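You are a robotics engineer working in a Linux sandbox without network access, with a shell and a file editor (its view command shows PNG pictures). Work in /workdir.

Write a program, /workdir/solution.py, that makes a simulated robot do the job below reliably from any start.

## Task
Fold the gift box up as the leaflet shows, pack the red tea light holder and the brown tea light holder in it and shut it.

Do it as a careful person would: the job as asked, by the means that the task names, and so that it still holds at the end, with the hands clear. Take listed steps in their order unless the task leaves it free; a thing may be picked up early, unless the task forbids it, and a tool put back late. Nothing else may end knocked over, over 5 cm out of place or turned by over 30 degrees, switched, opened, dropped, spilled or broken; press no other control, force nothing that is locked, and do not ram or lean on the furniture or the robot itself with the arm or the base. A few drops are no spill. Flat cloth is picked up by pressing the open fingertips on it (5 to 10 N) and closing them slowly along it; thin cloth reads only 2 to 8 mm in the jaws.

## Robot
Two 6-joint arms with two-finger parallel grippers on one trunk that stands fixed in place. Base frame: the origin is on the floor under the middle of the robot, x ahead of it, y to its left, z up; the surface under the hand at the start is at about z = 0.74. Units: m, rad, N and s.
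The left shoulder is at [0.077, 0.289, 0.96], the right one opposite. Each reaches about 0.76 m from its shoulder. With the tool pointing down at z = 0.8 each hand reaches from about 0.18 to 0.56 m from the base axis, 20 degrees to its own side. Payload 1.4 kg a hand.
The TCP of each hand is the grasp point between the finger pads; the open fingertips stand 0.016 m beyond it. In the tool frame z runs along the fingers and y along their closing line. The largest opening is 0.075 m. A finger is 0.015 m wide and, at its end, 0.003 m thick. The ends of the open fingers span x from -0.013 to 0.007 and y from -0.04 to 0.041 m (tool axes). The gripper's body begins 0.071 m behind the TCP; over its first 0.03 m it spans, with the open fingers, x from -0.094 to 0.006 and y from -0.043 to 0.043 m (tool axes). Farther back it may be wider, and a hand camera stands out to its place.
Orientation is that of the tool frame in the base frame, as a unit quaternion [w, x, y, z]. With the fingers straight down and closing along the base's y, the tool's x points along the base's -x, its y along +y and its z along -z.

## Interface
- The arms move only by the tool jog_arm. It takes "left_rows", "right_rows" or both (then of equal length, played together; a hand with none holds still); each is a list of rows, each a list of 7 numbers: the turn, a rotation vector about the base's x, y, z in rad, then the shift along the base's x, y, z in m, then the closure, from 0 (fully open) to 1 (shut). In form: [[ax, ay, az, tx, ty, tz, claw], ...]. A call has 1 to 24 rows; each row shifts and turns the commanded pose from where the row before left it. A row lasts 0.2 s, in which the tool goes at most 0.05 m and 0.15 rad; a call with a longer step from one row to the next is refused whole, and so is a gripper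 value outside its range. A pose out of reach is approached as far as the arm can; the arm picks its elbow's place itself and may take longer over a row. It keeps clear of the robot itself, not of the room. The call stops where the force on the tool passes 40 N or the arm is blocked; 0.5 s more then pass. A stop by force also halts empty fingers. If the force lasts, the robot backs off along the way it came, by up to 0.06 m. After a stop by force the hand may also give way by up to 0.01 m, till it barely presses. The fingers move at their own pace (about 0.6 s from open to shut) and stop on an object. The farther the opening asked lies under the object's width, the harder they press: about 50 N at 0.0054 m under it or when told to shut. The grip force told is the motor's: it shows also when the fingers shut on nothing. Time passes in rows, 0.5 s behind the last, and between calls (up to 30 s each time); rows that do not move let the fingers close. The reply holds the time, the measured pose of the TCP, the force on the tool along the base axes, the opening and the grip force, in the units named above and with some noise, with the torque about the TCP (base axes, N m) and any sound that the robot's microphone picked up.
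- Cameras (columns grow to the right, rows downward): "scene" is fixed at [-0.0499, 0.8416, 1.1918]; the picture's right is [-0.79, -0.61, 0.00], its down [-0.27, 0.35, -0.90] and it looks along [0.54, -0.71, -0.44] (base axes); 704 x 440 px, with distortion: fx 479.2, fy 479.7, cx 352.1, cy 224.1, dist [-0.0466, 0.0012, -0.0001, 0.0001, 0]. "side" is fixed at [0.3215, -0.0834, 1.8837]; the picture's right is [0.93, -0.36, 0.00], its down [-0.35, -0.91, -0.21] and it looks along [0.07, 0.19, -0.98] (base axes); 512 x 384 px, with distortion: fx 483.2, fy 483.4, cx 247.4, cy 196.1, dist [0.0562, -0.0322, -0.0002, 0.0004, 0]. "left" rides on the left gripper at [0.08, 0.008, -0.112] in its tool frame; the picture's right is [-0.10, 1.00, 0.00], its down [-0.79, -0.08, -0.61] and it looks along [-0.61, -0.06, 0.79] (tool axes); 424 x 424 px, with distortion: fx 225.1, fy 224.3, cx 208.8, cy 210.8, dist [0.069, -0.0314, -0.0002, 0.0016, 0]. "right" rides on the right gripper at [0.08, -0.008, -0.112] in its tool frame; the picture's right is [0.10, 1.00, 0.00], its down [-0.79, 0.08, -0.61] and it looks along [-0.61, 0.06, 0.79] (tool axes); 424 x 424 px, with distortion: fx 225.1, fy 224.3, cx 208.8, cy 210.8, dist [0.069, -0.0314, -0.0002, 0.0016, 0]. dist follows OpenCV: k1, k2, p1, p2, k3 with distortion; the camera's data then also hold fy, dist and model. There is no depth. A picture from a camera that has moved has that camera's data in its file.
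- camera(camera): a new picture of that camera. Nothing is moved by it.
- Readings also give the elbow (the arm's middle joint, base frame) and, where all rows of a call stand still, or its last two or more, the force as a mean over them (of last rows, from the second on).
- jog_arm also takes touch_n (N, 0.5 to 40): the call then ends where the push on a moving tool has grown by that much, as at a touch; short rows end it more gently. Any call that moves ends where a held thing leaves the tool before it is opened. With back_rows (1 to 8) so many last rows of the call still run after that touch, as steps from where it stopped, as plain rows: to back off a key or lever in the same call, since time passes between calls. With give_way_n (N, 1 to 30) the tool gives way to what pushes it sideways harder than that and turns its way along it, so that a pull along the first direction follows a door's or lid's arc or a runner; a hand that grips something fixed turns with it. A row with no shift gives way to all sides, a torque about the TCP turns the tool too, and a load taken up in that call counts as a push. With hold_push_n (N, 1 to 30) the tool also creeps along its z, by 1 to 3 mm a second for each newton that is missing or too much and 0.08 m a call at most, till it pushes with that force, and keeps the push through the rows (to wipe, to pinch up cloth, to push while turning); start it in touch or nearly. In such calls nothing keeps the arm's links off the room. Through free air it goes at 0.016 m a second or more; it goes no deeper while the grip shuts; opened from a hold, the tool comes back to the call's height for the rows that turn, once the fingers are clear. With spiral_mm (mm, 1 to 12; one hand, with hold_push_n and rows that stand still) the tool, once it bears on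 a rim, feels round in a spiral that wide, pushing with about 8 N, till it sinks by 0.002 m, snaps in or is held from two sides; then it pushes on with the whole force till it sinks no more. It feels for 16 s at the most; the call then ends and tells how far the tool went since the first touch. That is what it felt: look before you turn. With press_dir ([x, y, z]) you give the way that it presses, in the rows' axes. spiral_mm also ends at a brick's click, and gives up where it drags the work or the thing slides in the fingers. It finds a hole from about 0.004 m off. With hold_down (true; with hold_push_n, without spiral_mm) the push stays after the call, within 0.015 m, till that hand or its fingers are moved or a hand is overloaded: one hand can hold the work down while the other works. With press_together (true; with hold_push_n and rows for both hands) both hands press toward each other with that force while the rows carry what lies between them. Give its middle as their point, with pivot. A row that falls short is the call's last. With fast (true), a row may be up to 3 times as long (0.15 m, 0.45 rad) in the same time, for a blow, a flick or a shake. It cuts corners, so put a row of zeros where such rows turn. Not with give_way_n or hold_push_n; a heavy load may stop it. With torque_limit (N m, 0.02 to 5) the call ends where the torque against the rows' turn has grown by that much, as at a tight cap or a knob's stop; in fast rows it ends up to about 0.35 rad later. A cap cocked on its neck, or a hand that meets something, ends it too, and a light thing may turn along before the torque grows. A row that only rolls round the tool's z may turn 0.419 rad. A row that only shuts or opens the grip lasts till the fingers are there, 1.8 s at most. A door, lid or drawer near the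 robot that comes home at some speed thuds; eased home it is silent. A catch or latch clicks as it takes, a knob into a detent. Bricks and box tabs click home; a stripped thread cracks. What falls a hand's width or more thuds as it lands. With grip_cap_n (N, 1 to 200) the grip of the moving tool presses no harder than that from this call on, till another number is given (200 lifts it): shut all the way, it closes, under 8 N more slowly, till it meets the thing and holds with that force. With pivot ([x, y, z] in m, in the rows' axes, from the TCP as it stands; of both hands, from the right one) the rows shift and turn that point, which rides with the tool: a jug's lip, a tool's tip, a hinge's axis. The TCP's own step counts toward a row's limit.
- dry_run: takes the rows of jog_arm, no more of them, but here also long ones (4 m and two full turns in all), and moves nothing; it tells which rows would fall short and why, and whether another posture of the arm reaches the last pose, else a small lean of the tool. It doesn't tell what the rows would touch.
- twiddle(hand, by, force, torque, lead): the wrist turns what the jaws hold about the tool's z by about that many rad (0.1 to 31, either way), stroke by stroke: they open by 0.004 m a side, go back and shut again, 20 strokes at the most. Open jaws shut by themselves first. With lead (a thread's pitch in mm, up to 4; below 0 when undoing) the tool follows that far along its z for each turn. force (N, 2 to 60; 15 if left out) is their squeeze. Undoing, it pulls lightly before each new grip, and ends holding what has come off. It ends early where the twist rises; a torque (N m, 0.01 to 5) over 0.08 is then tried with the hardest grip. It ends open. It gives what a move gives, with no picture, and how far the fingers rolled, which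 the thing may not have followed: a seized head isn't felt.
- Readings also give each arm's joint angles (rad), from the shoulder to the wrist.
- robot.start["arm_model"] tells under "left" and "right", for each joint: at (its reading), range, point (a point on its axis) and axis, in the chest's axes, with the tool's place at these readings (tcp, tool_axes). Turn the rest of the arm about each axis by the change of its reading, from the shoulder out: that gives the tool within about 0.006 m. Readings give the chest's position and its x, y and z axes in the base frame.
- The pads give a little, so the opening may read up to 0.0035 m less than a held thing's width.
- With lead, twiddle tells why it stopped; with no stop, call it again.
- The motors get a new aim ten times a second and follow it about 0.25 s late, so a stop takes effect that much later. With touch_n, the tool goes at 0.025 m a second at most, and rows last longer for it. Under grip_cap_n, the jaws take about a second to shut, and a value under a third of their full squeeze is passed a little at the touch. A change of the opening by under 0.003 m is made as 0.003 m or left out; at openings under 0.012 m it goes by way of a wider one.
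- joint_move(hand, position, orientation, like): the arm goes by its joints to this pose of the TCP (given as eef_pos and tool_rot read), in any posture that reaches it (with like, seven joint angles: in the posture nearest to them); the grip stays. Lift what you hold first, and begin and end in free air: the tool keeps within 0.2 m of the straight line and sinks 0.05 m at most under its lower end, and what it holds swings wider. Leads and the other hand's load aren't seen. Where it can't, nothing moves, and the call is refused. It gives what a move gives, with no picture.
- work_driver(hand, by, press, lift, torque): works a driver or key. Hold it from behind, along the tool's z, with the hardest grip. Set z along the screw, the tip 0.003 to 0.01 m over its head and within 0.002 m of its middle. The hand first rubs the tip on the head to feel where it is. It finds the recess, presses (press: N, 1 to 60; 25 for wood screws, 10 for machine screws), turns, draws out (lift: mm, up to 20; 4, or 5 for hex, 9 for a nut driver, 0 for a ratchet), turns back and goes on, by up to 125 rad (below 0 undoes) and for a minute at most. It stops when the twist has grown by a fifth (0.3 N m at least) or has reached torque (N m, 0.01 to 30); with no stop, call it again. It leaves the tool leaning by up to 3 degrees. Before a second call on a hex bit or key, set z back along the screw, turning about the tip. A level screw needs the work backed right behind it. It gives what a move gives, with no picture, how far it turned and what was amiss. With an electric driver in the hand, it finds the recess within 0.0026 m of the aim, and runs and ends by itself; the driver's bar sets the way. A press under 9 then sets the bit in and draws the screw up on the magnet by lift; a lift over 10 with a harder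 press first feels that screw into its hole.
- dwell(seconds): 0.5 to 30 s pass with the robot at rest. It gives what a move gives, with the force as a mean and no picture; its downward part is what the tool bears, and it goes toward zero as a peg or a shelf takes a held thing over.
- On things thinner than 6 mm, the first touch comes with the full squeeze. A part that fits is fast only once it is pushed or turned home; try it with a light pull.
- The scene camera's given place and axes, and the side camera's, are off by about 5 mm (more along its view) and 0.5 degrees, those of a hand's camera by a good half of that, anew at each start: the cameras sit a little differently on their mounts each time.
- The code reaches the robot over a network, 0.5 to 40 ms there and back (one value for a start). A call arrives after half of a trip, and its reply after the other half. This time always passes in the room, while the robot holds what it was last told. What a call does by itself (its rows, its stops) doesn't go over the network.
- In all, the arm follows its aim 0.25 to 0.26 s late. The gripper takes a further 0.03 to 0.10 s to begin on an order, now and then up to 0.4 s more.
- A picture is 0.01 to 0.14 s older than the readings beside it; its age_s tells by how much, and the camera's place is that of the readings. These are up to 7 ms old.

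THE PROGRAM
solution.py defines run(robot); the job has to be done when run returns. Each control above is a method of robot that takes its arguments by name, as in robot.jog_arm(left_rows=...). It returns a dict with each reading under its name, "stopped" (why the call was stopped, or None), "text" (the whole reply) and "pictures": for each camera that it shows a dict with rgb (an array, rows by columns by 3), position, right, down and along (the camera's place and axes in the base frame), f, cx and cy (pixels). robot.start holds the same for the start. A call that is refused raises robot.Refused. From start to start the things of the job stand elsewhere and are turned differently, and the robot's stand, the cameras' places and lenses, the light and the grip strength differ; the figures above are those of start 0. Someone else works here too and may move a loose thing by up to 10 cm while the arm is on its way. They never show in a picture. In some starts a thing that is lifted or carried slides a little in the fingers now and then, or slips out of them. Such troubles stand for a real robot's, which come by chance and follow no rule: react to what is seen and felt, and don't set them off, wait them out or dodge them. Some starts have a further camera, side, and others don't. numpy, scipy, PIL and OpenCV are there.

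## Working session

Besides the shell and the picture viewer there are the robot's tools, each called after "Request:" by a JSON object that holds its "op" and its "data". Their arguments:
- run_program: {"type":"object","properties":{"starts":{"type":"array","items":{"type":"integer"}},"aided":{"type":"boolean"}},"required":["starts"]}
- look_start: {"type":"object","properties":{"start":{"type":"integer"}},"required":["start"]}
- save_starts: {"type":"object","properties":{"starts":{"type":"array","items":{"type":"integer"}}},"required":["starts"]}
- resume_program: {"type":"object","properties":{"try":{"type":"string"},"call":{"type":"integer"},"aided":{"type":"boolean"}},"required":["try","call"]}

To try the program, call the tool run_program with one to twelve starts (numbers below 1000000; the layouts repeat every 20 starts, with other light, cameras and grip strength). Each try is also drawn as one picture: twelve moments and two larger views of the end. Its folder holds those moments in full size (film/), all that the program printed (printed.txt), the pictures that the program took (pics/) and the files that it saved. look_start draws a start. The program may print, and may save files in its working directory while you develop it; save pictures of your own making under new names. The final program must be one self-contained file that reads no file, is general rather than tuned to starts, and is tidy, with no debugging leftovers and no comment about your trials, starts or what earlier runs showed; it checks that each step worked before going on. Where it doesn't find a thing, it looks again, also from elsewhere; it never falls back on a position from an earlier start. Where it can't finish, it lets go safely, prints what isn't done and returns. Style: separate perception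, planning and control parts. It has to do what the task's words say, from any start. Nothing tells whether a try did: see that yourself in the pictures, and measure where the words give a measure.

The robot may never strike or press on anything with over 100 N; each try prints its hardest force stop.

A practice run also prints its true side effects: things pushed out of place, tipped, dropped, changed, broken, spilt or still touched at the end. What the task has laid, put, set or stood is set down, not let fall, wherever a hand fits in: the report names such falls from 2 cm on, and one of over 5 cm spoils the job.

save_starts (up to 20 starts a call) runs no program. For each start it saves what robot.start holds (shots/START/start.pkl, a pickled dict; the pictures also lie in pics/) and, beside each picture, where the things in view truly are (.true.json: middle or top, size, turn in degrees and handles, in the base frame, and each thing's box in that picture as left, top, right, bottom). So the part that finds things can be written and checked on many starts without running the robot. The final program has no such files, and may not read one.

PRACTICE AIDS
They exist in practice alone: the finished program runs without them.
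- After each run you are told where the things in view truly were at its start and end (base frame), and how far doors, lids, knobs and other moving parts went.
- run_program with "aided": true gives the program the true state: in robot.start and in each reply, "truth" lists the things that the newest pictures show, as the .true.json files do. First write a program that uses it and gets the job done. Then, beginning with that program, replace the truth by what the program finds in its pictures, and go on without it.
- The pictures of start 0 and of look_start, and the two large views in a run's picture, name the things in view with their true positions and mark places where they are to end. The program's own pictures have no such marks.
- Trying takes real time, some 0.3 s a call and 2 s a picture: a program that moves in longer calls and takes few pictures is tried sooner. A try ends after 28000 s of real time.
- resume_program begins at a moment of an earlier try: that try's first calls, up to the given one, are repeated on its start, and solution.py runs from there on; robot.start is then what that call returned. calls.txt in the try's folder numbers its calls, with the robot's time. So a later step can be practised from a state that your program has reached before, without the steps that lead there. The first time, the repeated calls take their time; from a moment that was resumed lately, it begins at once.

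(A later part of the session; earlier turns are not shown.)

```bash
cd /workdir; cat src/40_scene.py; cat src/60_control.py
```

```text
HOLDER_RADIUS = 28.5
HOLDER_HEIGHT = 19.0


@dataclass
class Holder:
    """A tea light holder as one view shows it; `foot` is the middle of its underside."""

    colour: str
    foot: np.ndarray
    clarity: float


def find_holders(view, centre, reach):
    """The holders within reach of a point, at its level: white wax in a ring of red or brown wood."""
    cell, height = 1.5, centre[2] + HOLDER_HEIGHT - 1
    count = 2 * int((reach + 45) / cell)
    wax, wood, ground, shown, red = (view.from_above(image, centre, height, cell, count) for image in
                                     (view.wax, view.wood, view.table | view.card, view.usable, view.redness))
    radius = np.hypot(*np.mgrid[-30:31, -30:31]) * cell

    def share(image, inner, outer):
        band = (radius >= inner) & (radius < outer)
        return cv2.filter2D(image, -1, np.float32(band / band.sum()))

    clarity = share(wax, 0, 15) * share(wood, 22, 26) * (share(shown, 19, 24) > 0.93) * (share(ground, 35, 45) > 0.3)
    holders, (rows, columns) = [], np.ogrid[:count, :count]
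    while clarity.max() > 0.5:
        row, column = np.unravel_index(clarity.argmax(), clarity.shape)
        distance = np.hypot(rows - row, columns - column) * cell
        moments = cv2.moments(wax * (distance < 25))
        middle = np.array([moments["m10"], moments["m01"]]) / moments["m00"]
        colour = "red" if np.percentile(red[(distance > 22) & (distance < 26)], 70) > 0.55 else "brown"
        holders.append(Holder(colour, centre + np.r_[(middle - count // 2) * cell, 0], clarity.max()))
        clarity[distance < 45] = 0
    return holders


class Room:
    """What stands on the table round the box, as a height for every spot.

    Until it has been surveyed, the whole table counts as crowded and the leaflets as near.
    """

    CELL = 5.0
    CORNER = np.array([60.0, -800.0, TABLE])
    SHAPE = (140, 340, 70)
    CROWDED = 150.0
    LEAFLET_SLOPE = 2.6
    LEAFLET_HEIGHT = 300.0

    def __init__(self):
        self.x, self.y, self.z = (low + self.CELL * np.arange(n) for low, n in zip(self.CORNER, self.SHAPE))
        self.front = 230.0
        self.heights = np.maximum(self.CROWDED, self._bank(np.full(len(self.y), 455.0), 575.0))
        self.furnish([])

    def _bank(self, foot, wall):
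        """The heights of leaflets that lean back from a foot line, and of the wall behind them."""
        heights = np.clip((self.x[:, None] - foot) * self.LEAFLET_SLOPE, 0, self.LEAFLET_HEIGHT)
        return np.where(self.x[:, None] > wall, np.inf, heights)

    def _round(self, point, radius):
        return np.hypot(self.x[:, None] - point[0], self.y - point[1]) < radius

    def survey(self, views, poses, holders):
        """Carve away all space through which some view shows bare table or the blank.

        Views that disagree a little would carve a small thing away, so on the table itself they vote.
        """
        levels = np.arange(0, self.CROWDED + 1, 10)
        points = np.stack(np.meshgrid(self.x, self.y, TABLE + levels, indexing="ij"), -1)
        free, table, votes = np.zeros(points.shape[:3], bool), np.zeros(points.shape[:2], bool), 0
        free[..., -1] = True
        for view in views:
            blank = cv2.dilate(draw_box(poses, view.pixels, view.usable.shape), np.ones((9, 9), np.uint8)) > 0
            bare = cv2.medianBlur(np.uint8(view.table | (view.card & blank)), 3)
            bare = cv2.morphologyEx(bare, cv2.MORPH_CLOSE, np.ones((4, 4), np.uint8))
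            pixels = view.pixels(points)
            free |= view.sample(cv2.erode(bare, np.ones((5, 5), np.uint8)), pixels, 0) > 0
            table |= view.sample(cv2.medianBlur(np.uint8(view.table), 5), pixels[:, :, 0], 0) > 0
            steep = unit(view.pose[:3, 3] - points[:, :, 0])[..., 2].clip(0) ** 4
            votes += steep * view.sample(view.usable * (1 - 1.3 * bare), pixels[:, :, 0], 0)
        heights, known = levels[free.argmax(-1)], np.zeros(table.shape, bool)
        self.front = np.percentile(self.x[table.argmax(0)][table.sum(0) > 20], 25)
        for holder in holders:
            known |= self._round(holder.foot, HOLDER_RADIUS + np.where(heights > 30, 17, 32))
        blank = draw_box(poses, lambda p: (p - self.CORNER)[:, 1::-1] / self.CELL, heights.shape)
        known |= binary_dilation(blank, np.ones((5, 5)))
        heights[known] = 0
        first, foot = self.x[(heights == 0).argmax(0)], self.x[::-1][(heights[::-1] == 0).argmax(0)]
        known |= (self.x[:, None] < self.front + 100) | (self.x[:, None] > foot - 25)
        heights = np.maximum(heights, 20 * binary_opening((votes > 0) & ~known, np.ones((2, 2))))
        wall = max(np.percentile(foot, 90), np.percentile(foot[abs(self.y) < 450], 30) + 105)
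        heights = np.where(self.x[:, None] > np.minimum(foot, wall), self._bank(foot, wall), heights)
        heights[self.x[:, None] < np.clip(first, self.front + 20, self.front + 60)] = 0
        self.heights = heights
        self.furnish(holders)

    def furnish(self, holders, slack=0):
        """Work out the distance from every point to the things, these holders included, and add some slack."""
        heights = self.heights.copy()
        for holder in holders:
            heights[self._round(holder.foot, HOLDER_RADIUS)] = HOLDER_HEIGHT + 2
        distance = distance_transform_edt(self.z - TABLE >= heights[..., None], self.CELL)
        self.distance = np.uint8((distance + slack).clip(0, 255))

    def clearance(self, points):
        cells = ((points - self.CORNER) / self.CELL + 0.5).astype(int).clip(0, np.array(self.SHAPE) - 1)
        return self.distance[cells[..., 0], cells[..., 1], cells[..., 2]].astype(float)


# ======================================================================================
# Control
# ======================================================================================

class Halted(Exception):
    """The robot stopped a move or could not follow it."""


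class Body:
    """Moves the arms to aims and takes pictures, keeping the tracker in step."""

    def __init__(self, robot):
        self.robot, self.reply = robot, robot.start
        self.arms = {side: Arm(robot.start["arm_model"][side], robot.start["chest position"]) for side in SIDES}
        self.tracker = Tracker(self.arms)
        self.planner = Planner(self.tracker)
        self.command = {side: self.read_pose(side) for side in SIDES}
        self.wanted_opening = {side: OPEN for side in SIDES}
        self.mount_shifts = {side: [] for side in SIDES}
        self.table_colours = {side: [] for side in SIDES}
        self.lenses = {}
        self.holding = {}
        self.clicks = 0

    def read_pose(self, side):
        w, x, y, z = self.reply[side + "_tool_rot"]
        return frame(Rotation.from_quat([x, y, z, w]).as_matrix(), 1000 * np.array(self.reply[side + "_eef_pos"]))

    def reading(self, side):
        """The joint angles as read, less what the links give under the present load."""
        q, aimed = self.arms[side].solve(np.array([self.read_pose(side), self.command[side]]))
        if np.isnan(q).any():
            return np.array(self.reply[side + "_joint angles"])[Arm.JOINTS]
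        return q - Arm.FLEX * np.nan_to_num(aimed - q)

    def opening(self, side):
        return 1000 * self.reply[side + "_gripper_width"]

    def pose(self, side):
        return self.tracker.hand_pose(side, self.reading(side))

    def here(self, side):
        return Aim(self.pose(side), self.wanted_opening[side])

    def force(self, side, point):
        """The force that a point of the tool exerts, judged by how far the joints trail their aim."""
        arm, q = self.arms[side], self.reading(side)
        torque = Arm.STIFFNESS * (arm.solve(self.command[side]) - q) / (1 + Arm.FLEX)
        weight = 1 / np.array([0.4, 0.7, 0.5, 0.06, 0.06, 0.08])
        leverage = arm.leverage(q, place(arm.pose(q), point))
        return np.linalg.lstsq(leverage * weight[:, None], np.nan_to_num(torque) * weight, rcond=None)[0]

    def lag(self, side):
        """How far a hand's point is from where it was last sent."""
        sent = self.holding[side]
        return np.linalg.norm(place(self.pose(side), sent.point) - place(sent.pose, sent.point))

    def _rows(self, paths, step):
        """Rows that take each hand through its aims, in step with the other hand.

        Also gives the commanded poses before and after the rows, and the aim that each row is heading for.
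        """
        goals = {side: self.arms[side].pose(self.planner.joints(side, aims)[1]) for side, aims in paths.items()}
        if np.isnan(list(goals.values())).any():
            raise Halted("an aim is out of reach")
        rows, commands, heading_for = {side: [] for side in paths}, {side: [self.command[side]] for side in paths}, []
        for k in range(len(next(iter(paths.values())))):
            ways = {side: way_between(commands[side][-1], goals[side][k]) for side in paths}
            count = 1 + int(max(max(np.linalg.norm(way[:3]) / 0.14, np.linalg.norm(way[3:]) / step)
                                for way in ways.values()))
            heading_for += [k] * count
            for side, aims in paths.items():
                start, opening = commands[side][-1], aims[k - 1].opening if k else self.wanted_opening[side]
                for share in np.arange(1, count + 1) / count:
                    closure = np.clip(1 - (opening + share * (aims[k].opening - opening)) / OPEN, 0, 1)
                    rows[side].append(np.r_[ways[side] / np.repeat([count, 1000 * count], 3), closure].tolist())
                    commands[side].append(blend(start, goals[side][k], share))
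        return rows, commands, heading_for

    def _fall_short(self, last_rows, report):
        """Work out where the commands stand after a row, given by its two ends, was not followed to its end."""
        short = 1000 * float((re.findall(r"short by ([\d.]+) m", report) or [0])[0])
        for side, (start, end) in last_rows.items():
            self.command[side] = blend(end, start, min(short / (np.linalg.norm(end[:3, 3] - start[:3, 3]) + 0.1), 1))

    def move_together(self, paths, step=8.0, grip=None, slips=0):
        """Take hands through their aims, by at most `step` a row, with the grip limited to `grip` newtons.

        Card that folds between the jaws feels like a thing slipping out; so many `slips` are passed over.
        """
        rows, commands, heading_for = self._rows(paths, step)
        options = {} if grip is None else {"grip_cap_n": grip}
        for first in range(0, len(heading_for), 24):
            self.reply = self.robot.jog_arm(**{side + "_rows": rows[side][first:first + 24] for side in rows}, **options)
            self.clicks += self.reply.get("heard", "").count("click")
            trouble = self.reply["stopped"] or next((v for k, v in self.reply.items() if "reach" in k), "")
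            row = min(first + int((re.findall(r"row (\d+)", trouble) or [24])[0]), len(heading_for)) - 1
            for side in paths:
                self.command[side], self.wanted_opening[side] = commands[side][row + 1], OPEN * (1 - rows[side][row][6])
            if self.reply["stopped"]:
                self.command = {side: self.read_pose(side) for side in SIDES}
            elif trouble:
                self._fall_short({side: commands[side][row:row + 2] for side in paths}, trouble)
            if slips and "left the tool" in trouble:
                note("slip", row)
                for side in set(self.holding) - set(paths):
                    self.move(side, [self.holding[side]])
                return self.move_together({side: aims[heading_for[row]:] for side, aims in paths.items()},
                                          step, grip, slips - 1)
            if trouble:
                raise Halted(trouble)
        self.holding.update({side: aims[-1] for side, aims in paths.items()})

    def move(self, side, aims, step=8.0, grip=None, slips=0):
        self.move_together({side: aims}, step, grip, slips)

    def servo(self, aims, limit, step=6.0, grip=None):
        """Go to an aim with each hand, leading it by what it now trails, up to about `limit` newtons."""
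        paths = {}
        for side, aim in aims.items():
            arm, reading = self.arms[side], self.reading(side)
            most = limit * np.linalg.norm(arm.leverage(reading, place(arm.pose(reading), aim.point)), axis=1)
            lead = np.clip(arm.solve(self.command[side]) - reading, -most / Arm.STIFFNESS, most / Arm.STIFFNESS)
            pose = self.tracker.hand_pose(side, self.tracker.joints_for(side, aim.pose)[1] + lead)
            paths[side] = [Aim(pose, aim.opening, point=aim.point)]
        self.move_together(paths, step, grip, slips=5)

    def glide(self, side, aims, step=20.0):
        """Move through free air; the next move then starts from where the hand has truly come to rest."""
        try:
            self.move(side, aims, step)
        except Halted:
            self.planner.missed[side].append(aims[-1].pose)
            raise
        self.command[side] = self.read_pose(side)
        del self.holding[side]

    def settle(self, side, aim, step=20.0):
        """Go through free air to an aim and correct what the joints' friction leaves."""
        for _ in range(3):
            self.glide(side, [aim], step)
            if np.linalg.norm(place(self.pose(side), aim.point) - place(aim.pose, aim.point)) < 2.0:
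                break

    def rise(self, side, ahead=0.0, height=75.0):
        """Lift a hand until its fingertips are that high above the table, first going so far away from the trunk."""
        here = self.here(side).moved(frame(origin=X * ahead))
        lowest = carry(here.pose, fingertip(np.array([-1, 1]), self.opening(side)))[:, 2].min()
        if ahead or lowest < TABLE + height - 8:
            self.glide(side, [here.raised(4)] * (ahead > 0) + [here.raised(max(TABLE + height - lowest, 4))])

    def _route(self, side, aim):
        second, arm = other(side), self.arms[other(side)]
        joints = np.array([self.reading(second), arm.solve(self.command[second])])
        spheres = arm.spheres(np.where(np.isnan(joints), joints[0], joints), self.opening(second))
        opening = max(aim.opening, self.opening(side))
        return self.planner.route(side, self.reading(side), aim, opening, spheres.reshape(-1, 3))

    def travel(self, side, aim, make_way=True):
        """Go through free air to an aim, if need be after sending the other arm out of the way."""
        for attempt in range(3):
            try:
                self.rise(side, 15 * attempt)
                route, room = self._route(side, aim)
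                if make_way and (room < 0.6 or attempt):
                    self.park(other(side))
                    route, room = self._route(side, aim)
                if room > 0:
                    return self.glide(side, route, 45.0)
            except Halted:
                pass
        raise Halted("no free way")

    def wait(self, seconds):
        for part in np.diff(np.r_[0:seconds:30, seconds]):
            self.reply = self.robot.dwell(seconds=float(part))

    def place_view(self, view):
        """Give a view the best pose now known for it."""
        if self.mount_shifts[view.side]:
            view.mount = frame(origin=np.median(self.mount_shifts[view.side], 0)) @ view.given_mount
        view.pose = self.tracker.camera_pose(view)

    def view(self, side):
        """A new picture from a hand's camera."""
        picture, second = self.robot.camera(camera=side)["pictures"][side], other(side)
        view = HandView(picture, side, self.reading(side), self.read_pose(side))
        shifts, colours = self.mount_shifts[side], self.table_colours[side]
        if self.opening(side) > OPEN - 0.5 and len(shifts) < 7 and self.pose(side)[2, 3] > TABLE + 50:
            shifts += [shift for shift in [mount_shift(view)] if shift is not None]
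        self.place_view(view)
        view.hide_own_hand(self.opening(side))
        if side not in self.lenses:
            self.lenses[side] = deepcopy(view)
        true = self.reading(second) + self.tracker.state[Tracker.OFFSETS[second]]
        view.hide_spheres(self.arms[second].spheres(true, self.opening(second)), SPHERE_RADII)
        if len(colours) < 5:
            colours.append(view.table_colour())
        view.classify(np.median(colours, 0))
        return view

    def view_of(self, target, sides=SIDES, **where):
        """A picture of a point of the table from above."""
        options = self.planner.rate_card_room(viewing_options(np.array(target, float), **where), spare=2)
        plan = self.planner.choose(options, sides=sides)
        if plan.side is None:
            raise Halted("no place to look from")
        self.travel(plan.side, plan.work.aims[0])
        return self.view(plan.side)

    def park(self, side):
        way = 1 if side == "left" else -1
        aim = tip_aim(np.eye(4), (235, way * 520, 925), spin(Z, way * 55 + 90) @ attitude(1), OPEN)
        if np.linalg.norm(aim.pose[:3, 3] - self.pose(side)[:3, 3]) > 30:
            self.travel(side, aim, make_way=False)

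    def back_out(self, side):
        """Move a hand a little way up and back along its fingers, by plain steps that need no plan."""
        row = [0.0, 0.0, 0.0, *(0.005 * (Z - self.read_pose(side)[:3, 2])), 1 - self.wanted_opening[side] / OPEN]
        self.reply = self.robot.jog_arm(**{side + "_rows": [row] * 3})
        self.command[side] = self.read_pose(side)

    def let_go(self, side):
        """Ease a hand off whatever it touches or holds and lift it clear."""
        for attempt in range(5):
            try:
                ease = 12 * (self.opening(side) > 1)
                loose = Aim(self.pose(side), min(max(self.opening(side) + ease, self.wanted_opening[side]), OPEN))
                self.glide(side, [loose] * 4 + [loose.backed(ease)] * (attempt == 0), 8)
                self.rise(side, 10 * attempt)
                return self.glide(side, [Aim(self.pose(side), OPEN)] * 3)
            except Halted:
                self.back_out(side)
```

```bash
cd /workdir; ls runs/099_start67/pics | grep -E "^(99[0-9]|10[01][0-9])_" ; sed -n 356,364p runs/099_start67/out.txt | cut -c1-200; cat tools/mont.py | head -20
```

```text
1004_left.json
1004_left.png
1007_right.json
1007_right.png
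1013_left.json
1013_left.png
991_right.json
991_right.png
994_left.json
994_left.png
997_left.json
997_left.png
1002 holder [-2.1  2.   0. ] | r [ -62.3 -490.1   88.4] F[0 0 0] f2 w75 g0 | I87? T92? F89? LF90? RF90? R90? B43? RB87? L89? LB86? RW95? D5 P60 LW94
1004 holder [-21.6   1.6   0. ] | r [ -64.8 -487.1   44.9] F[0 0 0] f2 w75 g0 | I87? T92? F89? LF90? RF90? R90? B43? RB87? L89? LB86? RW95? D5 P60 LW94
1008 down | r [ -87.  -487.4   22.1] F[  2   1 -16] f18 w75 g0 | I87? T92? F89? LF90? RF90? R90? B43? RB87? L89? LB86? RW95? D5 P60 LW94
1009 gripped | r [ -88.6 -486.1   13.6] F[ 1  0 -9] f1 w40 g0 | I87? T92? F89? LF90? RF90? R90? B43? RB87? L89? LB86? RW95? D5 P60 LW94
1014 carry right 0.1 Grasp(foot=array([ 168.4, -434.4,  740. ]), yaw=np.float64(90.0), pitch=14) Grasp(foot=array([371.7,  56.5, 743. ]), yaw=np.float64(225.0), pitch=14) | r [ -55.6 -467.1  185.5] F[
1016   look r q0.81/0.97 j[1 1 1] LF=81~(90) RF=80(90) err [-18   9   1]
1019 HALT row 1 (row 1: the arm would meet the robot's body; short by 0.008 m and 0.017 rad) | r [-159.  -494.2   91.9] F[0 0 1] f1 w75 g0 | I87? T92? F89? LF90? RF90? R90? B43? RB87? L89? LB86? RW95 
1019 HITCH row 1 (row 1: the arm would meet the robot's body; short by 0.008 m and 0.017 rad) | r [-159.  -494.2   91.9] F[0 0 1] f1 w75 g0 | I87? T92? F89? LF90? RF90? R90? B43? RB87? L89? LB86? RW95
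1025   look l q0.92/0.97 j[-4  2 -1] LF=78~(90?) err [-15   7   1]
import sys, cv2, numpy as np
def mont(files, out, cols, scale=1.0, labels=None):
    ims=[cv2.imread(f) if isinstance(f,str) else f for f in files]
    ims=[cv2.resize(i,None,fx=scale,fy=scale,interpolation=cv2.INTER_AREA if scale<1 else cv2.INTER_CUBIC) for i in ims]
    h=max(i.shape[0] for i in ims); w=max(i.shape[1] for i in ims)
    rows=(len(ims)+cols-1)//cols
    M=np.zeros((rows*h,cols*w,3),np.uint8)
    for k,i in enumerate(ims):
        i=i.copy()
        if labels: cv2.putText(i,str(labels[k]),(4,16),0,0.5,(0,255,255),1)
        M[k//cols*h:k//cols*h+i.shape[0],k%cols*w:k%cols*w+i.shape[1]]=i
    cv2.imwrite(out,M)
if __name__=='__main__':
    fs=sys.argv[4:]
    mont(fs,sys.argv[1],int(sys.argv[2]),float(sys.argv[3]),[f.split('/')[-1][:-4] for f in fs])
```

```bash
cd /workdir; ls runs/099_start67/pics | grep png | sort -n | tail -32 | tr '\n' ' '; P=runs/099_start67/pics; grep -n camera runs/099_start67/calls.txt | tail -34 | cut -d' ' -f1 | tr '\n' ' '
```

```text
1013_left.png 1021_left.png 1032_left.png 1034_right.png 1037_left.png 1040_left.png 1042_left.png 1056_left.png 1058_right.png 1061_right.png 1066_right.png 1068_right.png 1078_right.png 1080_right.png 1089_left.png 1091_right.png 1094_right.png 1106_left.png 1108_right.png 1111_right.png 1121_left.png 1123_right.png 1126_right.png 1139_left.png 1141_right.png 1144_right.png 1156_left.png 1158_right.png 1161_right.png 1170_left.png 1172_right.png 1173_scene.png 941:941 944:944 950:950 958:958 969:969 971:971 974:974 977:977 979:979 992:992 994:994 997:997 1002:1002 1004:1004 1014:1014 1016:1016 1025:1025 1027:1027 1030:1030 1042:1042 1044:1044 1047:1047 1056:1056 1058:1058 1061:1061 1074:1074 1076:1076 1079:1079 1091:1091 1093:1093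 1096:1096 1105:1105 1107:1107 1108:1108 
```

```bash
cd /workdir; P=runs/099_start67/pics; python3 tools/mont.py /tmp/m.png 4 0.8 $P/1058_right.png $P/1066_right.png $P/1068_right.png $P/1078_right.png
```

```text
(no output)
```

View /tmp/m.png

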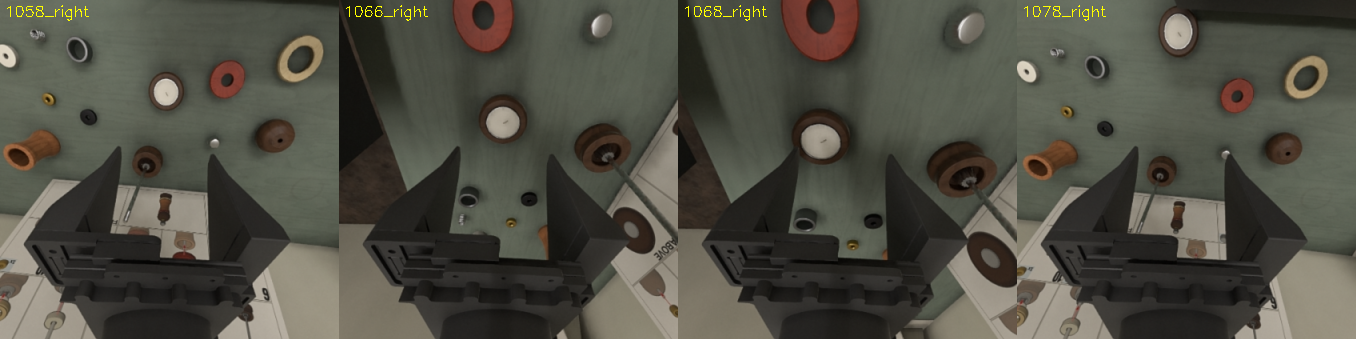

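```bash
cd /workdir; sed -n 1,215p src/50_planning.py
```

```text
# ======================================================================================
# Planning
# ======================================================================================

@dataclass
class Aim:
    """A pose of a hand, its opening, and the force that it exerts at a point of the tool."""

    pose: np.ndarray
    opening: float
    force: np.ndarray = field(default_factory=lambda: np.zeros(3))
    point: np.ndarray = field(default_factory=lambda: fingertip(0, 0.0))

    def moved(self, motion):
        return Aim(motion @ self.pose, self.opening, rotate(motion[:3, :3], self.force), self.point)

    def raised(self, height):
        return Aim(frame(origin=Z * height) @ self.pose, self.opening, point=self.point)

    def backed(self, distance):
        return Aim(self.pose @ frame(origin=-Z * distance), self.opening, point=self.point)


def attitude(flip, roll=0.0, pitch=0.0):
    """Fingers down and closing along x, finger `flip` towards +x.

    Roll lifts that finger by turning about y; pitch leans the hand about its closing line.
    """
    return spin(-Y, roll) @ np.c_[flip * Y, flip * X, -Z] @ spin(Y, pitch)


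def tip_aim(site, at, rotation, opening, finger=0, force=(0, 0, 0), squeeze=0.0):
    """The aim that puts a fingertip at a point; point, rotation and force are in the site's frame."""
    point = fingertip(finger, opening)
    point[0] = 4.0 if rotation[2, 0] < 0.05 else -3.0
    local = Aim(frame(rotation, at - rotate(rotation, point)), max(opening - squeeze, 0.0),
                np.array(force, float), point)
    return local.moved(site)


def leaning(leans, yaws=8, ways=8):
    """Attitudes with the fingers down, turned and leant every way, each with its lean."""
    return [(spin(rotate(spin(Z, way), X), lean) @ spin(Z, yaw) @ attitude(1), lean)
            for lean in leans for way in np.arange(ways if lean else 1) * 360 / ways
            for yaw in np.arange(yaws) * 360 / yaws]


def body_clearance(centres):
    """Clearance from the robot's own base plate, as its guard reckons it."""
    height = abs(centres[..., 2] - np.mean(PLATE_HEIGHTS)) - np.ptp(PLATE_HEIGHTS) / 2
    beyond = np.stack([centres[..., 0] - PLATE_FRONT, height], -1) - 16
    distance = np.linalg.norm(np.maximum(beyond, 0), axis=-1) + np.minimum(beyond.max(-1), 0)
    return (distance - SPHERE_RADII).min(-1) + 16


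def arm_clearance(centres, others):
    """Clearance between two arms, as the robot's guard reckons it."""
    a, b = np.float32(centres[..., BULKY, :] - 500), np.float32(others[..., BULKY, :] - 500)
    squares = dot(a, a)[..., :, None] + dot(b, b)[..., None, :] - 2 * a @ np.swapaxes(b, -1, -2)
    radii = np.float32(SPHERE_RADII[BULKY])
    return (np.sqrt(abs(squares)) - (radii[:, None] + radii)).min((-1, -2)) + 16


def other(side):
    return SIDES[side == "left"]


@dataclass
class Option:
    """One way of doing a step: the choices made, its key aims, its rating, and how many last aims need no help."""

    choice: object
    aims: list
    cost: float = 0.0
    room: float = 1.0
    alone: int = 0


@dataclass
class Plan:
    """Which hand works in which way, how the other one helps, and the merit of that."""

    merit: float = -np.inf
    side: str = None
    work: Option = None
    help: Option = None


class Planner:
    """Rates aims by how much room the arm has there: 1 is ample, 0 just touches a limit."""

    def __init__(self, tracker):
        self.tracker, self.room = tracker, Room()
        self.missed = {side: [] for side in SIDES}

    def joints(self, side, aims, motions=np.eye(4)):
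        """True and commanded joint angles for the aims, carried along by each of the motions."""
        motions = motions[..., None, :, :]
        poses = motions @ np.array([aim.pose for aim in aims])
        forces = rotate(motions[..., :3, :3], [aim.force for aim in aims])
        true, reading = self.tracker.joints_for(side, poses)
        return true, reading + self.tracker.arms[side].lead(true, place(poses, [aim.point for aim in aims]), forces)

    def room_at(self, side, true, commanded, openings):
        arm = self.tracker.arms[side]
        room = (np.minimum(arm.margin(commanded), arm.margin(true)) - 0.03) / 0.12
        fit = room > 0
        openings = np.broadcast_to(openings, room.shape)[fit]
        guard = (body_clearance(arm.spheres(commanded[fit], openings)) - 4) / 20
        things = (self.room.clearance(arm.spheres(true[fit], openings)) - SPHERE_RADII).min(-1) / 15
        room[fit] = np.minimum(room[fit], np.minimum(guard, things))
        return np.minimum(room, 1.0)

    def card(self, touched=(), poses=None):
        """A search tree of points on the raised panels, but for the named ones."""
        poses = self.tracker.panel_poses() if poses is None else poses
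        panels = np.r_[BLANK.face_panel, BLANK.edge_panel]
        points = place(poses[panels], np.r_[BLANK.face_point, BLANK.edge_point])
        kept = ~np.isin(panels, [BLANK.index[name] for name in touched]) & (points[:, 2] > TABLE + 8)
        return cKDTree(np.r_[points[kept], np.zeros((1, 3))])

    @staticmethod
    def card_room(card, poses, openings):
        """Room between the hand and the table or the card."""
        centres = carry(poses, hand_spheres(openings))
        radii = SPHERE_RADII[:centres.shape[-2]]
        room = np.minimum((centres[..., 2] - radii - TABLE)[..., radii > 10].min(-1),
                          (card.query(centres, distance_upper_bound=60)[0] - radii).min(-1))
        return (room + 2) / 8

    def rate_card_room(self, options, touched=(), poses=None, spare=0.0):
        """Limit the options' room to what the card leaves, and drop those that are left with none."""
        card = self.card(touched, poses)
        for option in options:
            room = self.card_room(card, np.array([aim.pose for aim in option.aims]), [aim.opening for aim in option.aims])
            option.room = min(option.room, room.min() - spare)
        return [option for option in options if option.room > 0.15]

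    def merits(self, side, options, motions=np.eye(4)):
        """For each motion of the box and each option, the least room along its aims less its cost."""
        if motions.ndim == 3 and len(motions) > 16:
            return np.concatenate([self.merits(side, options, motions[k:k + 16]) for k in range(0, len(motions), 16)])
        aims = [aim for option in options for aim in option.aims]
        room = self.room_at(side, *self.joints(side, aims, motions), [aim.opening for aim in aims])
        tips = np.array([carry(aim.pose, fingertip([-1, 1], aim.opening)) for aim in aims])
        inside = place(motions[..., None, None, :, :], tips)[..., 0].min(-1) - self.room.front
        room = np.where([aim.force[2] < -5 for aim in aims], np.minimum(room, inside / 20 - 0.2), room)
        starts = np.cumsum([0] + [len(option.aims) for option in options[:-1]])
        room = np.minimum(np.minimum.reduceat(room, starts, -1), [option.room for option in options])
        costs = np.maximum.reduceat(self._misgivings(side, aims, motions), starts, -1) + [option.cost for option in options]
        return np.where(room > 0.15, room - costs, -np.inf)

    def _misgivings(self, side, aims, motions):
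        """A cost for aims that are like those which this hand has failed to reach through free air."""
        poses = motions[..., None, :, :] @ np.array([aim.pose for aim in aims])
        unlike = [np.linalg.norm((poses - pose) / (1, 1, 1, 100), axis=(-2, -1)) for pose in self.missed[side]]
        return 0.3 * np.maximum(1 - np.reshape(unlike, (-1, *poses.shape[:-2])), 0).sum(0)

    def _swept(self, side, options, motion):
        """For each option, the arm's spheres at its aims, both as they truly are and as they are commanded."""
        aims = [aim for option in options for aim in option.aims]
        spheres = self.tracker.arms[side].spheres(np.array(self.joints(side, aims, motion)), [a.opening for a in aims])
        return spheres.reshape(2, len(options), -1, *spheres.shape[-2:]).swapaxes(0, 1)

    def choose(self, works, helps=None, motion=np.eye(4), sides=SIDES, to_beat=-np.inf):
        """The best plan for the box as it stands, or as it would stand after a motion."""
        best = Plan(to_beat)
        for side in sides if works and helps != [] else ():
            merits = self.merits(side, works, motion)
            if helps is None:
                best = max(best, Plan(merits.max(), side, works[merits.argmax()]), key=lambda plan: plan.merit)
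                continue
            help_merits = self.merits(other(side), helps, motion)
            ranked = [k for k in np.argsort(-help_merits)[:120] if help_merits[k] > best.merit]
            if not ranked or merits.max() <= best.merit:
                continue
            helpers = self._swept(other(side), [helps[k] for k in ranked], motion)
            for i in np.argsort(-merits)[:25]:
                if merits[i] <= best.merit:
                    break
                worker = self._swept(side, [works[i]], motion)[0, :, :len(works[i].aims) - works[i].alone]
                apart = arm_clearance(worker[:, :, None], helpers[:, :, None]).min((1, 2, 3))
                together = np.minimum(merits[i], help_merits[ranked]) - np.maximum(1 - apart / 50, 0)
                together[apart < 15] = -np.inf
                if together.max() > best.merit:
                    best = Plan(together.max(), side, works[i], helps[ranked[together.argmax()]])
        return best

    def still_fits(self, plan, name):
        """Whether a stroke that was planned earlier still has room."""
        site = BLANK.crease_frame(self.tracker.panel_poses(), name)
        option = Option(plan.work.choice, plan.work.choice.key_aims(site)[:len(plan.work.aims)])
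        return self.merits(plan.side, [option])[0] > 0

    def route(self, side, reading, aim, opening, others):
        """Aims that lead through free air from the present joint readings to the aim, and their room.

        The straight way in joint space is compared with many that pass through two via points.
        """
        arm, card = self.tracker.arms[side], self.card()
        ends = np.array([self.tracker.hand_pose(side, reading), aim.pose])
        goal = self.tracker.joints_for(side, aim.pose)[1]
        chance = np.random.default_rng(0)
        shifts = chance.normal(size=(160, 2, 3)) * (80, 80, 110) * chance.random((160, 1, 1))
        shifts[..., 2] = abs(shifts[..., 2])
        shifts[:8] = np.arange(8)[:, None, None] * 25 * Z
        vias = self.tracker.joints_for(side, frame(origin=shifts) @ ends)[1]
        vias = vias[~np.isnan(vias).any((1, 2))]
        if not len(vias):
            return [], -np.inf
        paths = np.concatenate([np.linspace(reading, vias[:, 0], 5), np.linspace(vias[:, 0], vias[:, 1], 21)[1:],
                                np.linspace(vias[:, 1], goal, 5)[1:]]).swapaxes(0, 1)
        poses = self.tracker.hand_pose(side, paths)
```

```bash
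cd /workdir; sed -n '/^class Grasp/,$p' src/50_planning.py | head -150; sed -n '/^class Arm/,$p' src/10_geometry.py
```

```text
class Grasp:
    """The jaws lie across a holder whose underside is at `foot`, the fingertips level with that."""

    foot: np.ndarray
    yaw: float
    pitch: float

    PADS = np.array([-2.0, 0.0, 8.0])
    PITCHES = (0, -14, 14, -27, 27, -38, 38, -46)
    HOVER = 80.0
    LOOSE = 67.0

    def aim(self, opening, press=0.0):
        rotation = spin(Z, self.yaw) @ attitude(1, 0, self.pitch)
        origin = self.foot + 10 * Z - rotate(rotation, self.PADS)
        return Aim(frame(rotation, origin), opening, -press * Z, self.PADS)


def grasp_options(planner, spots, pitch, opening, yaws=24):
    """Ways for the hand to stand at one of some spots, each given with its cost, holding a holder there."""
    options = []
    for (foot, cost), yaw in product(spots, np.arange(yaws) * 360 / yaws):
        grasp = Grasp(foot, yaw, pitch)
        aim = grasp.aim(opening, 3)
        options.append(Option(grasp, [aim.raised(grasp.HOVER), aim], cost + abs(pitch) / 150))
    return planner.rate_card_room(options, spare=0.2)


def carry_plan(planner, foot, spots):
    """The best way for one hand to take a holder to one of some spots; the setting down is the plan's help."""
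    best = Plan()
    for pitch in Grasp.PITCHES:
        if best.merit >= 1 - abs(pitch) / 150:
            break
        picks, sets = grasp_options(planner, [(foot, 0)], pitch, OPEN), None
        for side in SIDES:
            pick = planner.choose(picks, sides=[side])
            if pick.merit > best.merit:
                sets = grasp_options(planner, spots, pitch, Grasp.LOOSE) if sets is None else sets
                put = planner.choose(sets, sides=[side])
                if min(pick.merit, put.merit) > best.merit:
                    best = Plan(min(pick.merit, put.merit), side, pick.work, put.work)
    return best


def box_spots(tracker, packed):
    """Places for a holder on the box's floor, clear of the walls and of those already packed."""
    spots = [(place(tracker.box, (way * x, y, HALF_CARD)), abs(x - 38) / 100 + abs(y - 5) / 200)
             for way, x, y in product((-1, 1), (38, 44, 30), (5, 22, -10))]
    return [spot for spot in spots if all(np.linalg.norm(spot[0] - holder.foot) > 68 for holder in packed)]


def distances_from_box(tracker, points, motion=np.eye(4)):
    """How far points of the table lie from the ground that the box covers, now and after a motion."""
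    edges = place(tracker.panel_poses()[BLANK.edge_panel], BLANK.edge_point)
    hull = cv2.convexHull(np.float32(np.r_[edges, carry(motion, edges)][:, :2]))
    return -np.array([cv2.pointPolygonTest(hull, tuple(point[:2]), True) for point in points])


def table_spots(planner, motion=np.eye(4)):
    """Free places for a holder on the table, each with its distance from the box, the nearest first."""
    feet = np.array(list(product(np.arange(planner.room.front + 45, 540, 25), range(-420, 200, 25), [TABLE])))
    apart = distances_from_box(planner.tracker, feet, motion)
    free = (apart > 50) & (planner.room.clearance(feet) > 48)
    return sorted(zip(feet[free], apart[free]), key=lambda spot: spot[1])


def viewing_options(target, distances=(450, 410, 370), leans=(0, 12, 24)):
    """Ways for a hand to stand above a point so that its camera has it in the clear."""
    options, sight = [], rotate(spin(-Y, 14), Z)
    for (rotation, _), distance in product(leaning(leans, 12, 6), distances):
        eye = target - rotate(rotation, sight) * distance
        aim = Aim(frame(rotation, eye - rotate(rotation, CAMERA)), OPEN)
        cost = abs(distances[0] - distance) / 300 + (1 + rotation[0, 0]) / 3 + 1 + rotate(rotation, sight)[2]
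        options.append(Option(None, [aim], cost))
    return options


def inspection_plan(planner, names, lenses, hands, tried):
    """The view that tells most about the named panels, near to where the hands are and unlike those tried."""
    tracker, poses, best = planner.tracker, planner.tracker.panel_poses(), Plan()
    chosen = np.isin(BLANK.edge_panel, [BLANK.index[name] for name in names])
    target = (2 * place(poses[BLANK.edge_panel], BLANK.edge_point)[chosen].mean(0) + poses[0, :3, 3]) / 3
    options = [option for option in viewing_options(target, (270, 330), (0, 18, 32))
               if option.aims[0].pose[2, 3] > TABLE + 105]
    options = planner.rate_card_room(options, spare=2)
    places = np.array([option.aims[0].pose for option in options])
    eyes = place(places, CAMERA)
    alike = sum(np.maximum(1 - np.linalg.norm(eyes - eye, axis=1) / 160, 0) for eye in tried)
    for side in SIDES:
        effort = np.linalg.norm(carry(places - hands[side], [(0, 0, 0), (200, 0, 0)]), axis=-1).sum(1) / 1500
        merits = planner.merits(side, options) + [option.cost * 0.8 for option in options] - effort - 3 * alike
        for k in np.argsort(-merits)[:60:3]:
            if merits[k] - 0.4 > best.merit:
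                view = lenses[side]
                view.reading = tracker.joints_for(side, places[k])[1]
                merit = merits[k] - 0.7 * tracker.doubt_after(view, names)
                best = max(best, Plan(merit, side, options[k]), key=lambda plan: plan.merit)
    return best
class Arm:
    """Kinematics and springiness of one arm; all methods take arrays of poses or joints."""

    JOINTS = [0, 1, 3, 4, 5, 6]
    STIFFNESS = np.array([80e3, 80e3, 80e3, 10e3, 10e3, 10e3])
    FLEX = 0.08     # what the links give unread, as a share of what the motors give

    def __init__(self, model, chest):
        points = 1000 * np.array(model["point"])[self.JOINTS]
        axes = unit(np.array(model["axis"])[self.JOINTS])
        axes_of_tool = Rotation.from_matrix(np.array(model["tool_axes"]).T).as_matrix()
        tool = frame(axes_of_tool, 1000 * np.array(model["tcp"]))
        for j, angle in enumerate(np.array(model["at"])[self.JOINTS]):
            back = pivot(turn(axes[j], -angle), points[j])
            points[j + 1:] = carry(back, points[j + 1:])
            axes[j + 1:] = axes[j + 1:] @ back[:3, :3].T
            tool = back @ tool
        shift = 1000 * np.array(chest)
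        self.points, self.axes, self.tool = points + shift, axes, frame(origin=shift) @ tool
        self.limits = np.array(model["range"])[self.JOINTS]
        self.wrist = np.r_[self.points[5, 0], self.points[4, 1:]]

    def links(self, q):
        motions, motion = [], np.eye(4)
        for j in range(6):
            motion = motion @ pivot(turn(self.axes[j], q[..., j]), self.points[j])
            motions.append(motion)
        return np.stack(motions, -3)

    def pose(self, q):
        return self.links(q)[..., 5, :, :] @ self.tool

    def joint_lines(self, q):
        links = self.links(q)
        return rotate(links[..., :3, :3], self.axes), place(links, self.points)

    def solve(self, pose):
        """Joint angles in the elbow-up posture; NaN where the pose is out of reach."""
        points, axes = self.points, self.axes
        motion = pose @ inverse(self.tool)
        reach = place(motion, self.wrist) - points[0]
        azimuth = np.arctan2(reach[..., 1], reach[..., 0])
        unswing = turn(Z, -azimuth)
        attitude = unswing @ motion[..., :3, :3]
        roll_axis = rotate(attitude, axes[5])
        bend = np.arccos(np.clip(roll_axis[..., 1] * axes[5, 1], -1, 1))
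        bent = turn(axes[4], bend)
        v = rotate(bent, axes[5])
        pitch = np.arctan2(roll_axis[..., 0], roll_axis[..., 2]) - np.arctan2(v[..., 0], v[..., 2])
        pitched = turn(Y, pitch)
        rest = np.swapaxes(pitched @ bent, -1, -2) @ attitude
        roll = np.arctan2(rest[..., 0, 2], rest[..., 0, 0]) * axes[5, 1]
        end = rotate(unswing, reach) + points[0] - rotate(pitched, self.wrist - points[3]) - points[1]
        upper, fore = points[2] - points[1], points[3] - points[2]
        a, b = np.hypot(upper[0], upper[2]), np.hypot(fore[0], fore[2])
        cosine = (end[..., 0] ** 2 + end[..., 2] ** 2 - a * a - b * b) / (2 * a * b)
        fold = np.arccos(np.where(abs(cosine) < 0.9999, cosine, np.nan))
        elbow = fold - np.arctan2(fore[0], fore[2])
        shoulder = np.arctan2(end[..., 0], end[..., 2]) - np.arctan2(b * np.sin(fold), a + b * np.cos(fold))
        wrist = (pitch - shoulder - elbow + np.pi) % (2 * np.pi) - np.pi
        return np.stack([azimuth * axes[0, 2], shoulder, elbow, wrist, bend, roll], -1)

    def margin(self, q):
        """Radians left to the nearest joint limit or to the stretched elbow."""
        room = np.minimum(q - self.limits[:, 0], self.limits[:, 1] - q).min(-1)
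        return np.nan_to_num(np.minimum(room, q[..., 2] - 0.5), nan=-1.0)

    def leverage(self, q, point):
        """Joint torques per newton exerted at a point: one row for each joint."""
        axes, points = self.joint_lines(q)
        return np.cross(axes, np.asarray(point)[..., None, :] - points)

    def lead(self, q, point, force):
        """How far the joints' aim has to run ahead for the hand to exert a force at a point."""
        return rotate(self.leverage(q, point), force) / self.STIFFNESS * (1 + self.FLEX)

    def spheres(self, q, opening):
        """Centres of the spheres that enclose the hand and the arm."""
        links = self.links(q)
        return np.concatenate([
            carry(links[..., 5, :, :] @ self.tool, hand_spheres(opening)),
            carry(links[..., 3, :, :], self.wrist + np.array(WRIST_SPHERES)[:, :3]),
            carry(links[..., 2, :, :], self.points[3] + np.array(FOREARM_SPHERES)[:, :3]),
            carry(links[..., 1, :, :], self.points[2] + np.array(UPPER_ARM_SPHERES)[:, :3])], -2)
```

```bash
cd /workdir; grep -n -E "PLATE|SPHERE|BULKY" src/10_geometry.py; sed -n '/^HAND_SPHERES/,/^class Arm/p' src/10_geometry.py; cat dev/harness.py | head -80; ls dev tools
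```

```text
35:PLATE_FRONT, PLATE_HEIGHTS = 152.0, (800.0, 861.0)
116:HAND_SPHERES = [(0, 1, 11, 5, 1), (-3, 2, 0, 8, 1), (4, 5, -15, 9, 1), (3, 7, -35, 13, 1), (5, 23, -54, 12, 1),
121:WRIST_SPHERES = [(-71, 0, -7, 48), (-17, 0, -51, 50), (0, 0, -91, 57)]
122:FOREARM_SPHERES = [(14, 0, -64, 34), (-6, 0, -129, 43), (0, 0, -180, 45), (10, 0, -230, 45), (60, 0, -245, 45)]
123:UPPER_ARM_SPHERES = [(0, 0, -60, 46), (0, 0, -125, 44)]
124:_HAND = np.array(HAND_SPHERES + [(x, -y, z, r, f) for x, y, z, r, f in HAND_SPHERES if y], float)
125:SPHERE_RADII = np.r_[_HAND[:, 3], [s[3] for s in WRIST_SPHERES + FOREARM_SPHERES + UPPER_ARM_SPHERES]]
126:BULKY = (SPHERE_RADII > 12) | (SPHERE_RADII == 5)
222:            carry(links[..., 3, :, :], self.wrist + np.array(WRIST_SPHERES)[:, :3]),
223:            carry(links[..., 2, :, :], self.points[3] + np.array(FOREARM_SPHERES)[:, :3]),
224:            carry(links[..., 1, :, :], self.points[2] + np.array(UPPER_ARM_SPHERES)[:, :3])], -2)
HAND_SPHERES = [(0, 1, 11, 5, 1), (-3, 2, 0, 8, 1), (4, 5, -15, 9, 1), (3, 7, -35, 13, 1), (5, 23, -54, 12, 1),
                (-15, 4, -14, 8, 1), (-30, 10, -30, 11, 1), (-52, 10, -42, 11, 1), (-72, 14, -53, 11, 1),
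                (-20, 16, -46, 12, 1), (-45, 24, -57, 13, 1), (-90, 20, -61, 14, 1),
                (-3, 46, -92, 12, 0), (-91, 43, -84, 13, 0), (-46, 34, -111, 14, 0), (-42, 0, -158, 37, 0),
                (-46, 0, -170, 39, 0), (88, 0, -128, 22, 0), (23, 0, -130, 18, 0), (-99, 0, -114, 13, 0)]
WRIST_SPHERES = [(-71, 0, -7, 48), (-17, 0, -51, 50), (0, 0, -91, 57)]
FOREARM_SPHERES = [(14, 0, -64, 34), (-6, 0, -129, 43), (0, 0, -180, 45), (10, 0, -230, 45), (60, 0, -245, 45)]
UPPER_ARM_SPHERES = [(0, 0, -60, 46), (0, 0, -125, 44)]
_HAND = np.array(HAND_SPHERES + [(x, -y, z, r, f) for x, y, z, r, f in HAND_SPHERES if y], float)
SPHERE_RADII = np.r_[_HAND[:, 3], [s[3] for s in WRIST_SPHERES + FOREARM_SPHERES + UPPER_ARM_SPHERES]]
BULKY = (SPHERE_RADII > 12) | (SPHERE_RADII == 5)


def fingertip(finger, opening):
    """The inner tip corner of finger +1 or -1 (0: between the two) in the tool frame."""
    finger, opening = np.broadcast_arrays(finger, opening)
    return np.stack([np.full(opening.shape, TIP_X - 2), finger * opening / 2,
                     np.full(opening.shape, TIP_Z)], -1)


def hand_spheres(opening):
    spread = np.asarray(opening, float)[..., None, None] / 2
    return _HAND[:, :3] + spread * (np.sign(_HAND[:, 1]) * _HAND[:, 4])[:, None] * Y


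class Arm:
"""dev wrapper: logs calls, truth, overlays; checkpoints for resume"""
import pickle,time,traceback,os,sys
from viz import *
import lib
np.set_printoptions(precision=1,suppress=True,linewidth=200)
class Rec:
    def __init__(s,robot,n=0):
        s.robot=robot;s.start=robot.start;s.Refused=robot.Refused;s.n=n;s.truth={};s.box=None;s.extra=[];s.seen(robot.start)
    def seen(s,r):
        s.fresh=tangles(r.get('truth'));s.truth.update(s.fresh)
        for t in r.get('truth') or []:
            if t['name']=='gift box': s.box=(round(t['centre'][0]*1000),round(t['centre'][1]*1000),round(t['centre'][2]*1000)-741,t['yaw'],t['tilt'])
        std={'stopped','text','clock','truth','pictures','chest position','chest axes','taken','arm_model'}
        s.extra+=[(s.n,k,v) for k,v in r.items() if k not in std and not k.startswith(('left_','right_')) and 'joints allow' not in k and 'head pan' not in k]
    def __getattr__(s,name):
        f=getattr(s.robot,name)
        def g(**k):
            s.n+=1;r=f(**k);s.seen(r);return r
        return g
class H:
    job=None;rec=None;out=None;last='left';looks=[];verbose=False;cheat=False
def p(*a): print(*a,file=H.out,flush=True)
def fmt(a): return f'{a:.1f}' if isinstance(a,(float,np.floating)) else str(a.round(1)) if isinstance(a,np.ndarray) else str(a)
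def status():
    b=H.job.body;s=H.last;T=b.tracker;pt=getattr(H,'pt',fingertip(0,0.))
    M=inverse(T.box)@b.pose(s);F=T.box[:3,:3].T@b.force(s,pt);ex=H.rec.extra;H.rec.extra=[]
    return f"{s[0]} {fmt(place(M,pt))} F{F.round().astype(int)} f{np.linalg.norm(b.reply[s+'_wrist_force']):.0f} w{b.opening(s):.0f} g{b.reply[s+'_grasp_force']:.0f} | "+' '.join(f'{SH[k]}{v:.0f}'+'?'*(k not in H.rec.fresh) for k,v in H.rec.truth.items() if abs(v)>1.5 and (H.watch is None or SH[k] in H.watch))+(f' {ex}'[:150] if ex and 'stops so far' not in str(ex) and 'stopped' not in str(ex) else '')
H.watch=None
def note(*w): p(H.rec.n,*map(fmt,w),'|',status())
lib.note=note
_move=Body.move_together
def move(self,paths,*a,**k):
    H.last=list(paths)[-1];H.pt=paths[H.last][-1].point;H.pts={**getattr(H,'pts',{}),**{s:v[-1].point for s,v in paths.items()}}
    self.__dict__.setdefault('clicks',0)
    try:_move(self,paths,*a,**k)
    except Halted as e: note('HALT',e);raise
    if H.verbose: note('.')
Body.move_together=move
_obs=Tracker.observe
def observe(self,view,search=0.):
    side,reading=view.side,view.reading
    before=(self.state.copy(),self.covariance.copy(),dict(self.correction));h0=inverse(self.box)@self.hand_pose(side,reading);vague=list(self.unsure)
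    if H.cheat:
        for n,v in H.rec.fresh.items(): self.expect_angle(n,v,.5)
        if H.rec.box and np.hypot(*(self.state[:2]-H.rec.box[:2]))>28: search=max(search,50)
    ok=_obs(self,view,search);h1=inverse(self.box)@self.hand_pose(side,reading);H.last=side
    cv2.imwrite(f'look{H.rec.n:03d}.jpg',overlay(view,self.panel_poses()))
    tr=H.rec.truth
    H.looks.append((H.rec.n,side,view.data,np.packbits(view.usable),reading,view.mount,before,dict(tr),H.rec.box,search,np.median(H.job.body.table_colours[side],0),set(H.rec.fresh)))
    e=np.r_[self.state[:2],np.degrees(self.state[2])]-np.array(H.rec.box or (0,)*5)[[0,1,3]]
    p(H.rec.n,'  look',side[0],f'q{self.quality:.2f}/{overlap(view,self.panel_poses()):.2f} j{(h1[:3,3]-h0[:3,3]).round().astype(int)}',' '.join(f'{SH[n]}={self.angle(n):.0f}{"~"*(n in self.unsure)}({tr.get(n,np.nan):.0f}{"?"*(n not in H.rec.fresh)})' for n in BLANK.names[1:] if n in vague or n in self.unsure or (n in H.rec.fresh and abs(self.angle(n)-tr[n])>4)),'err',e.round().astype(int))
    return ok
Tracker.observe=observe
def mark(tag):
    b=H.job.body;r=b.robot;b.robot=None;rep=b.reply;b.reply={k:v for k,v in rep.items() if k!='pictures'}
    b.tracker.recent=[];pickle.dump((H.job,H.rec.n,H.rec.truth),open(f'ck{H.rec.n}.pkl','wb'));b.robot=r;b.reply=rep
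    p(H.rec.n,'=== MARK',tag,'t',round(rep['clock']),' '.join(f'{SH[k]}{v:.0f}' for k,v in H.rec.truth.items() if abs(v)>1.5),H.rec.box)
def begin(robot,ck=None):
    H.out=open('out.txt','w');H.rec=Rec(robot)
    if ck:
        H.job,H.rec.n,tr=pickle.load(open('/workdir/runs/'+ck,'rb'));H.job.body.robot=H.rec;H.job.body.__dict__.setdefault('holding',{});H.job.body.tracker.__dict__.setdefault('unsure',{});H.job.body.tracker.recent=[];H.job.__dict__.setdefault('guesses',[{}]);H.job.__dict__.setdefault('rolled',False);H.job.planner.__dict__.setdefault('missed',{'left':[],'right':[]});H.rec.truth={**tr,**H.rec.truth}
    else: H.job=Job(H.rec)
    return H.job
def guarded(f):
    def run(robot):
        t=time.time()
        try: f(robot)
        except BaseException: p(traceback.format_exc()[-1500:])
        import resource;p('wall',round(time.time()-t),'MB',resource.getrusage(resource.RUSAGE_SELF).ru_maxrss//1000,'clock',H.job.body.reply['clock'],'n',H.rec.n)
        pickle.dump(H.looks,open('looks.pkl','wb'))
    return run
def snap(cam='scene'): 
    r=H.rec.camera(camera=cam);cv2.imwrite(f'snap{H.rec.n:03d}.jpg',r['pictures'][cam]['rgb'][...,::-1])
def both(*w):
    b=H.job.body;T=b.tracker;x,y,_,yaw,tilt=H.rec.box;B=frame(spin(Z,yaw),(x,y,741.5));o=[]
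    for s in SIDES:
        pt=H.pts.get(s,fingertip(0,0.));o.append(f"{s[0]}{place(inverse(B)@b.pose(s),pt).round().astype(int)} F{(B[:3,:3].T@b.force(s,pt)).round().astype(int)} w{b.opening(s):.0f}")
    p(H.rec.n,*map(fmt,w),*o,' '.join(f'{SH[k]}{v:.0f}'+'?'*(k not in H.rec.fresh) for k,v in H.rec.truth.items() if SH[k] in 'B D LW RW P'.split()),H.rec.box)
lib.both=both
TAGS='survey S1 S2 T E1 E2 E3 E4 R W1 W2 P B H1 H2 D'.split()+['x']*9
dev:
__pycache__
armerr.py
armfit.py
ba.py
base.py
bench.py
coll.pkl
coll.py
collfit.py
ev.py
exp.py
exp1.py
exp2.py
extra.json
fit0.py
fr.py
harness.py
hm.py
land.py
lib.py
ll.py
mental.py
ortho.py
prof.py
ref.py
res.py
stiff.py
sv.py
t1.py
t2.py
t3.py
tips.py
tuck_ok.py
views.pkl
viz.py
whole.py
why.py

tools:
build.py
f
g
k
l
mont.py
o
r
s
sub.py
tlog.py
```

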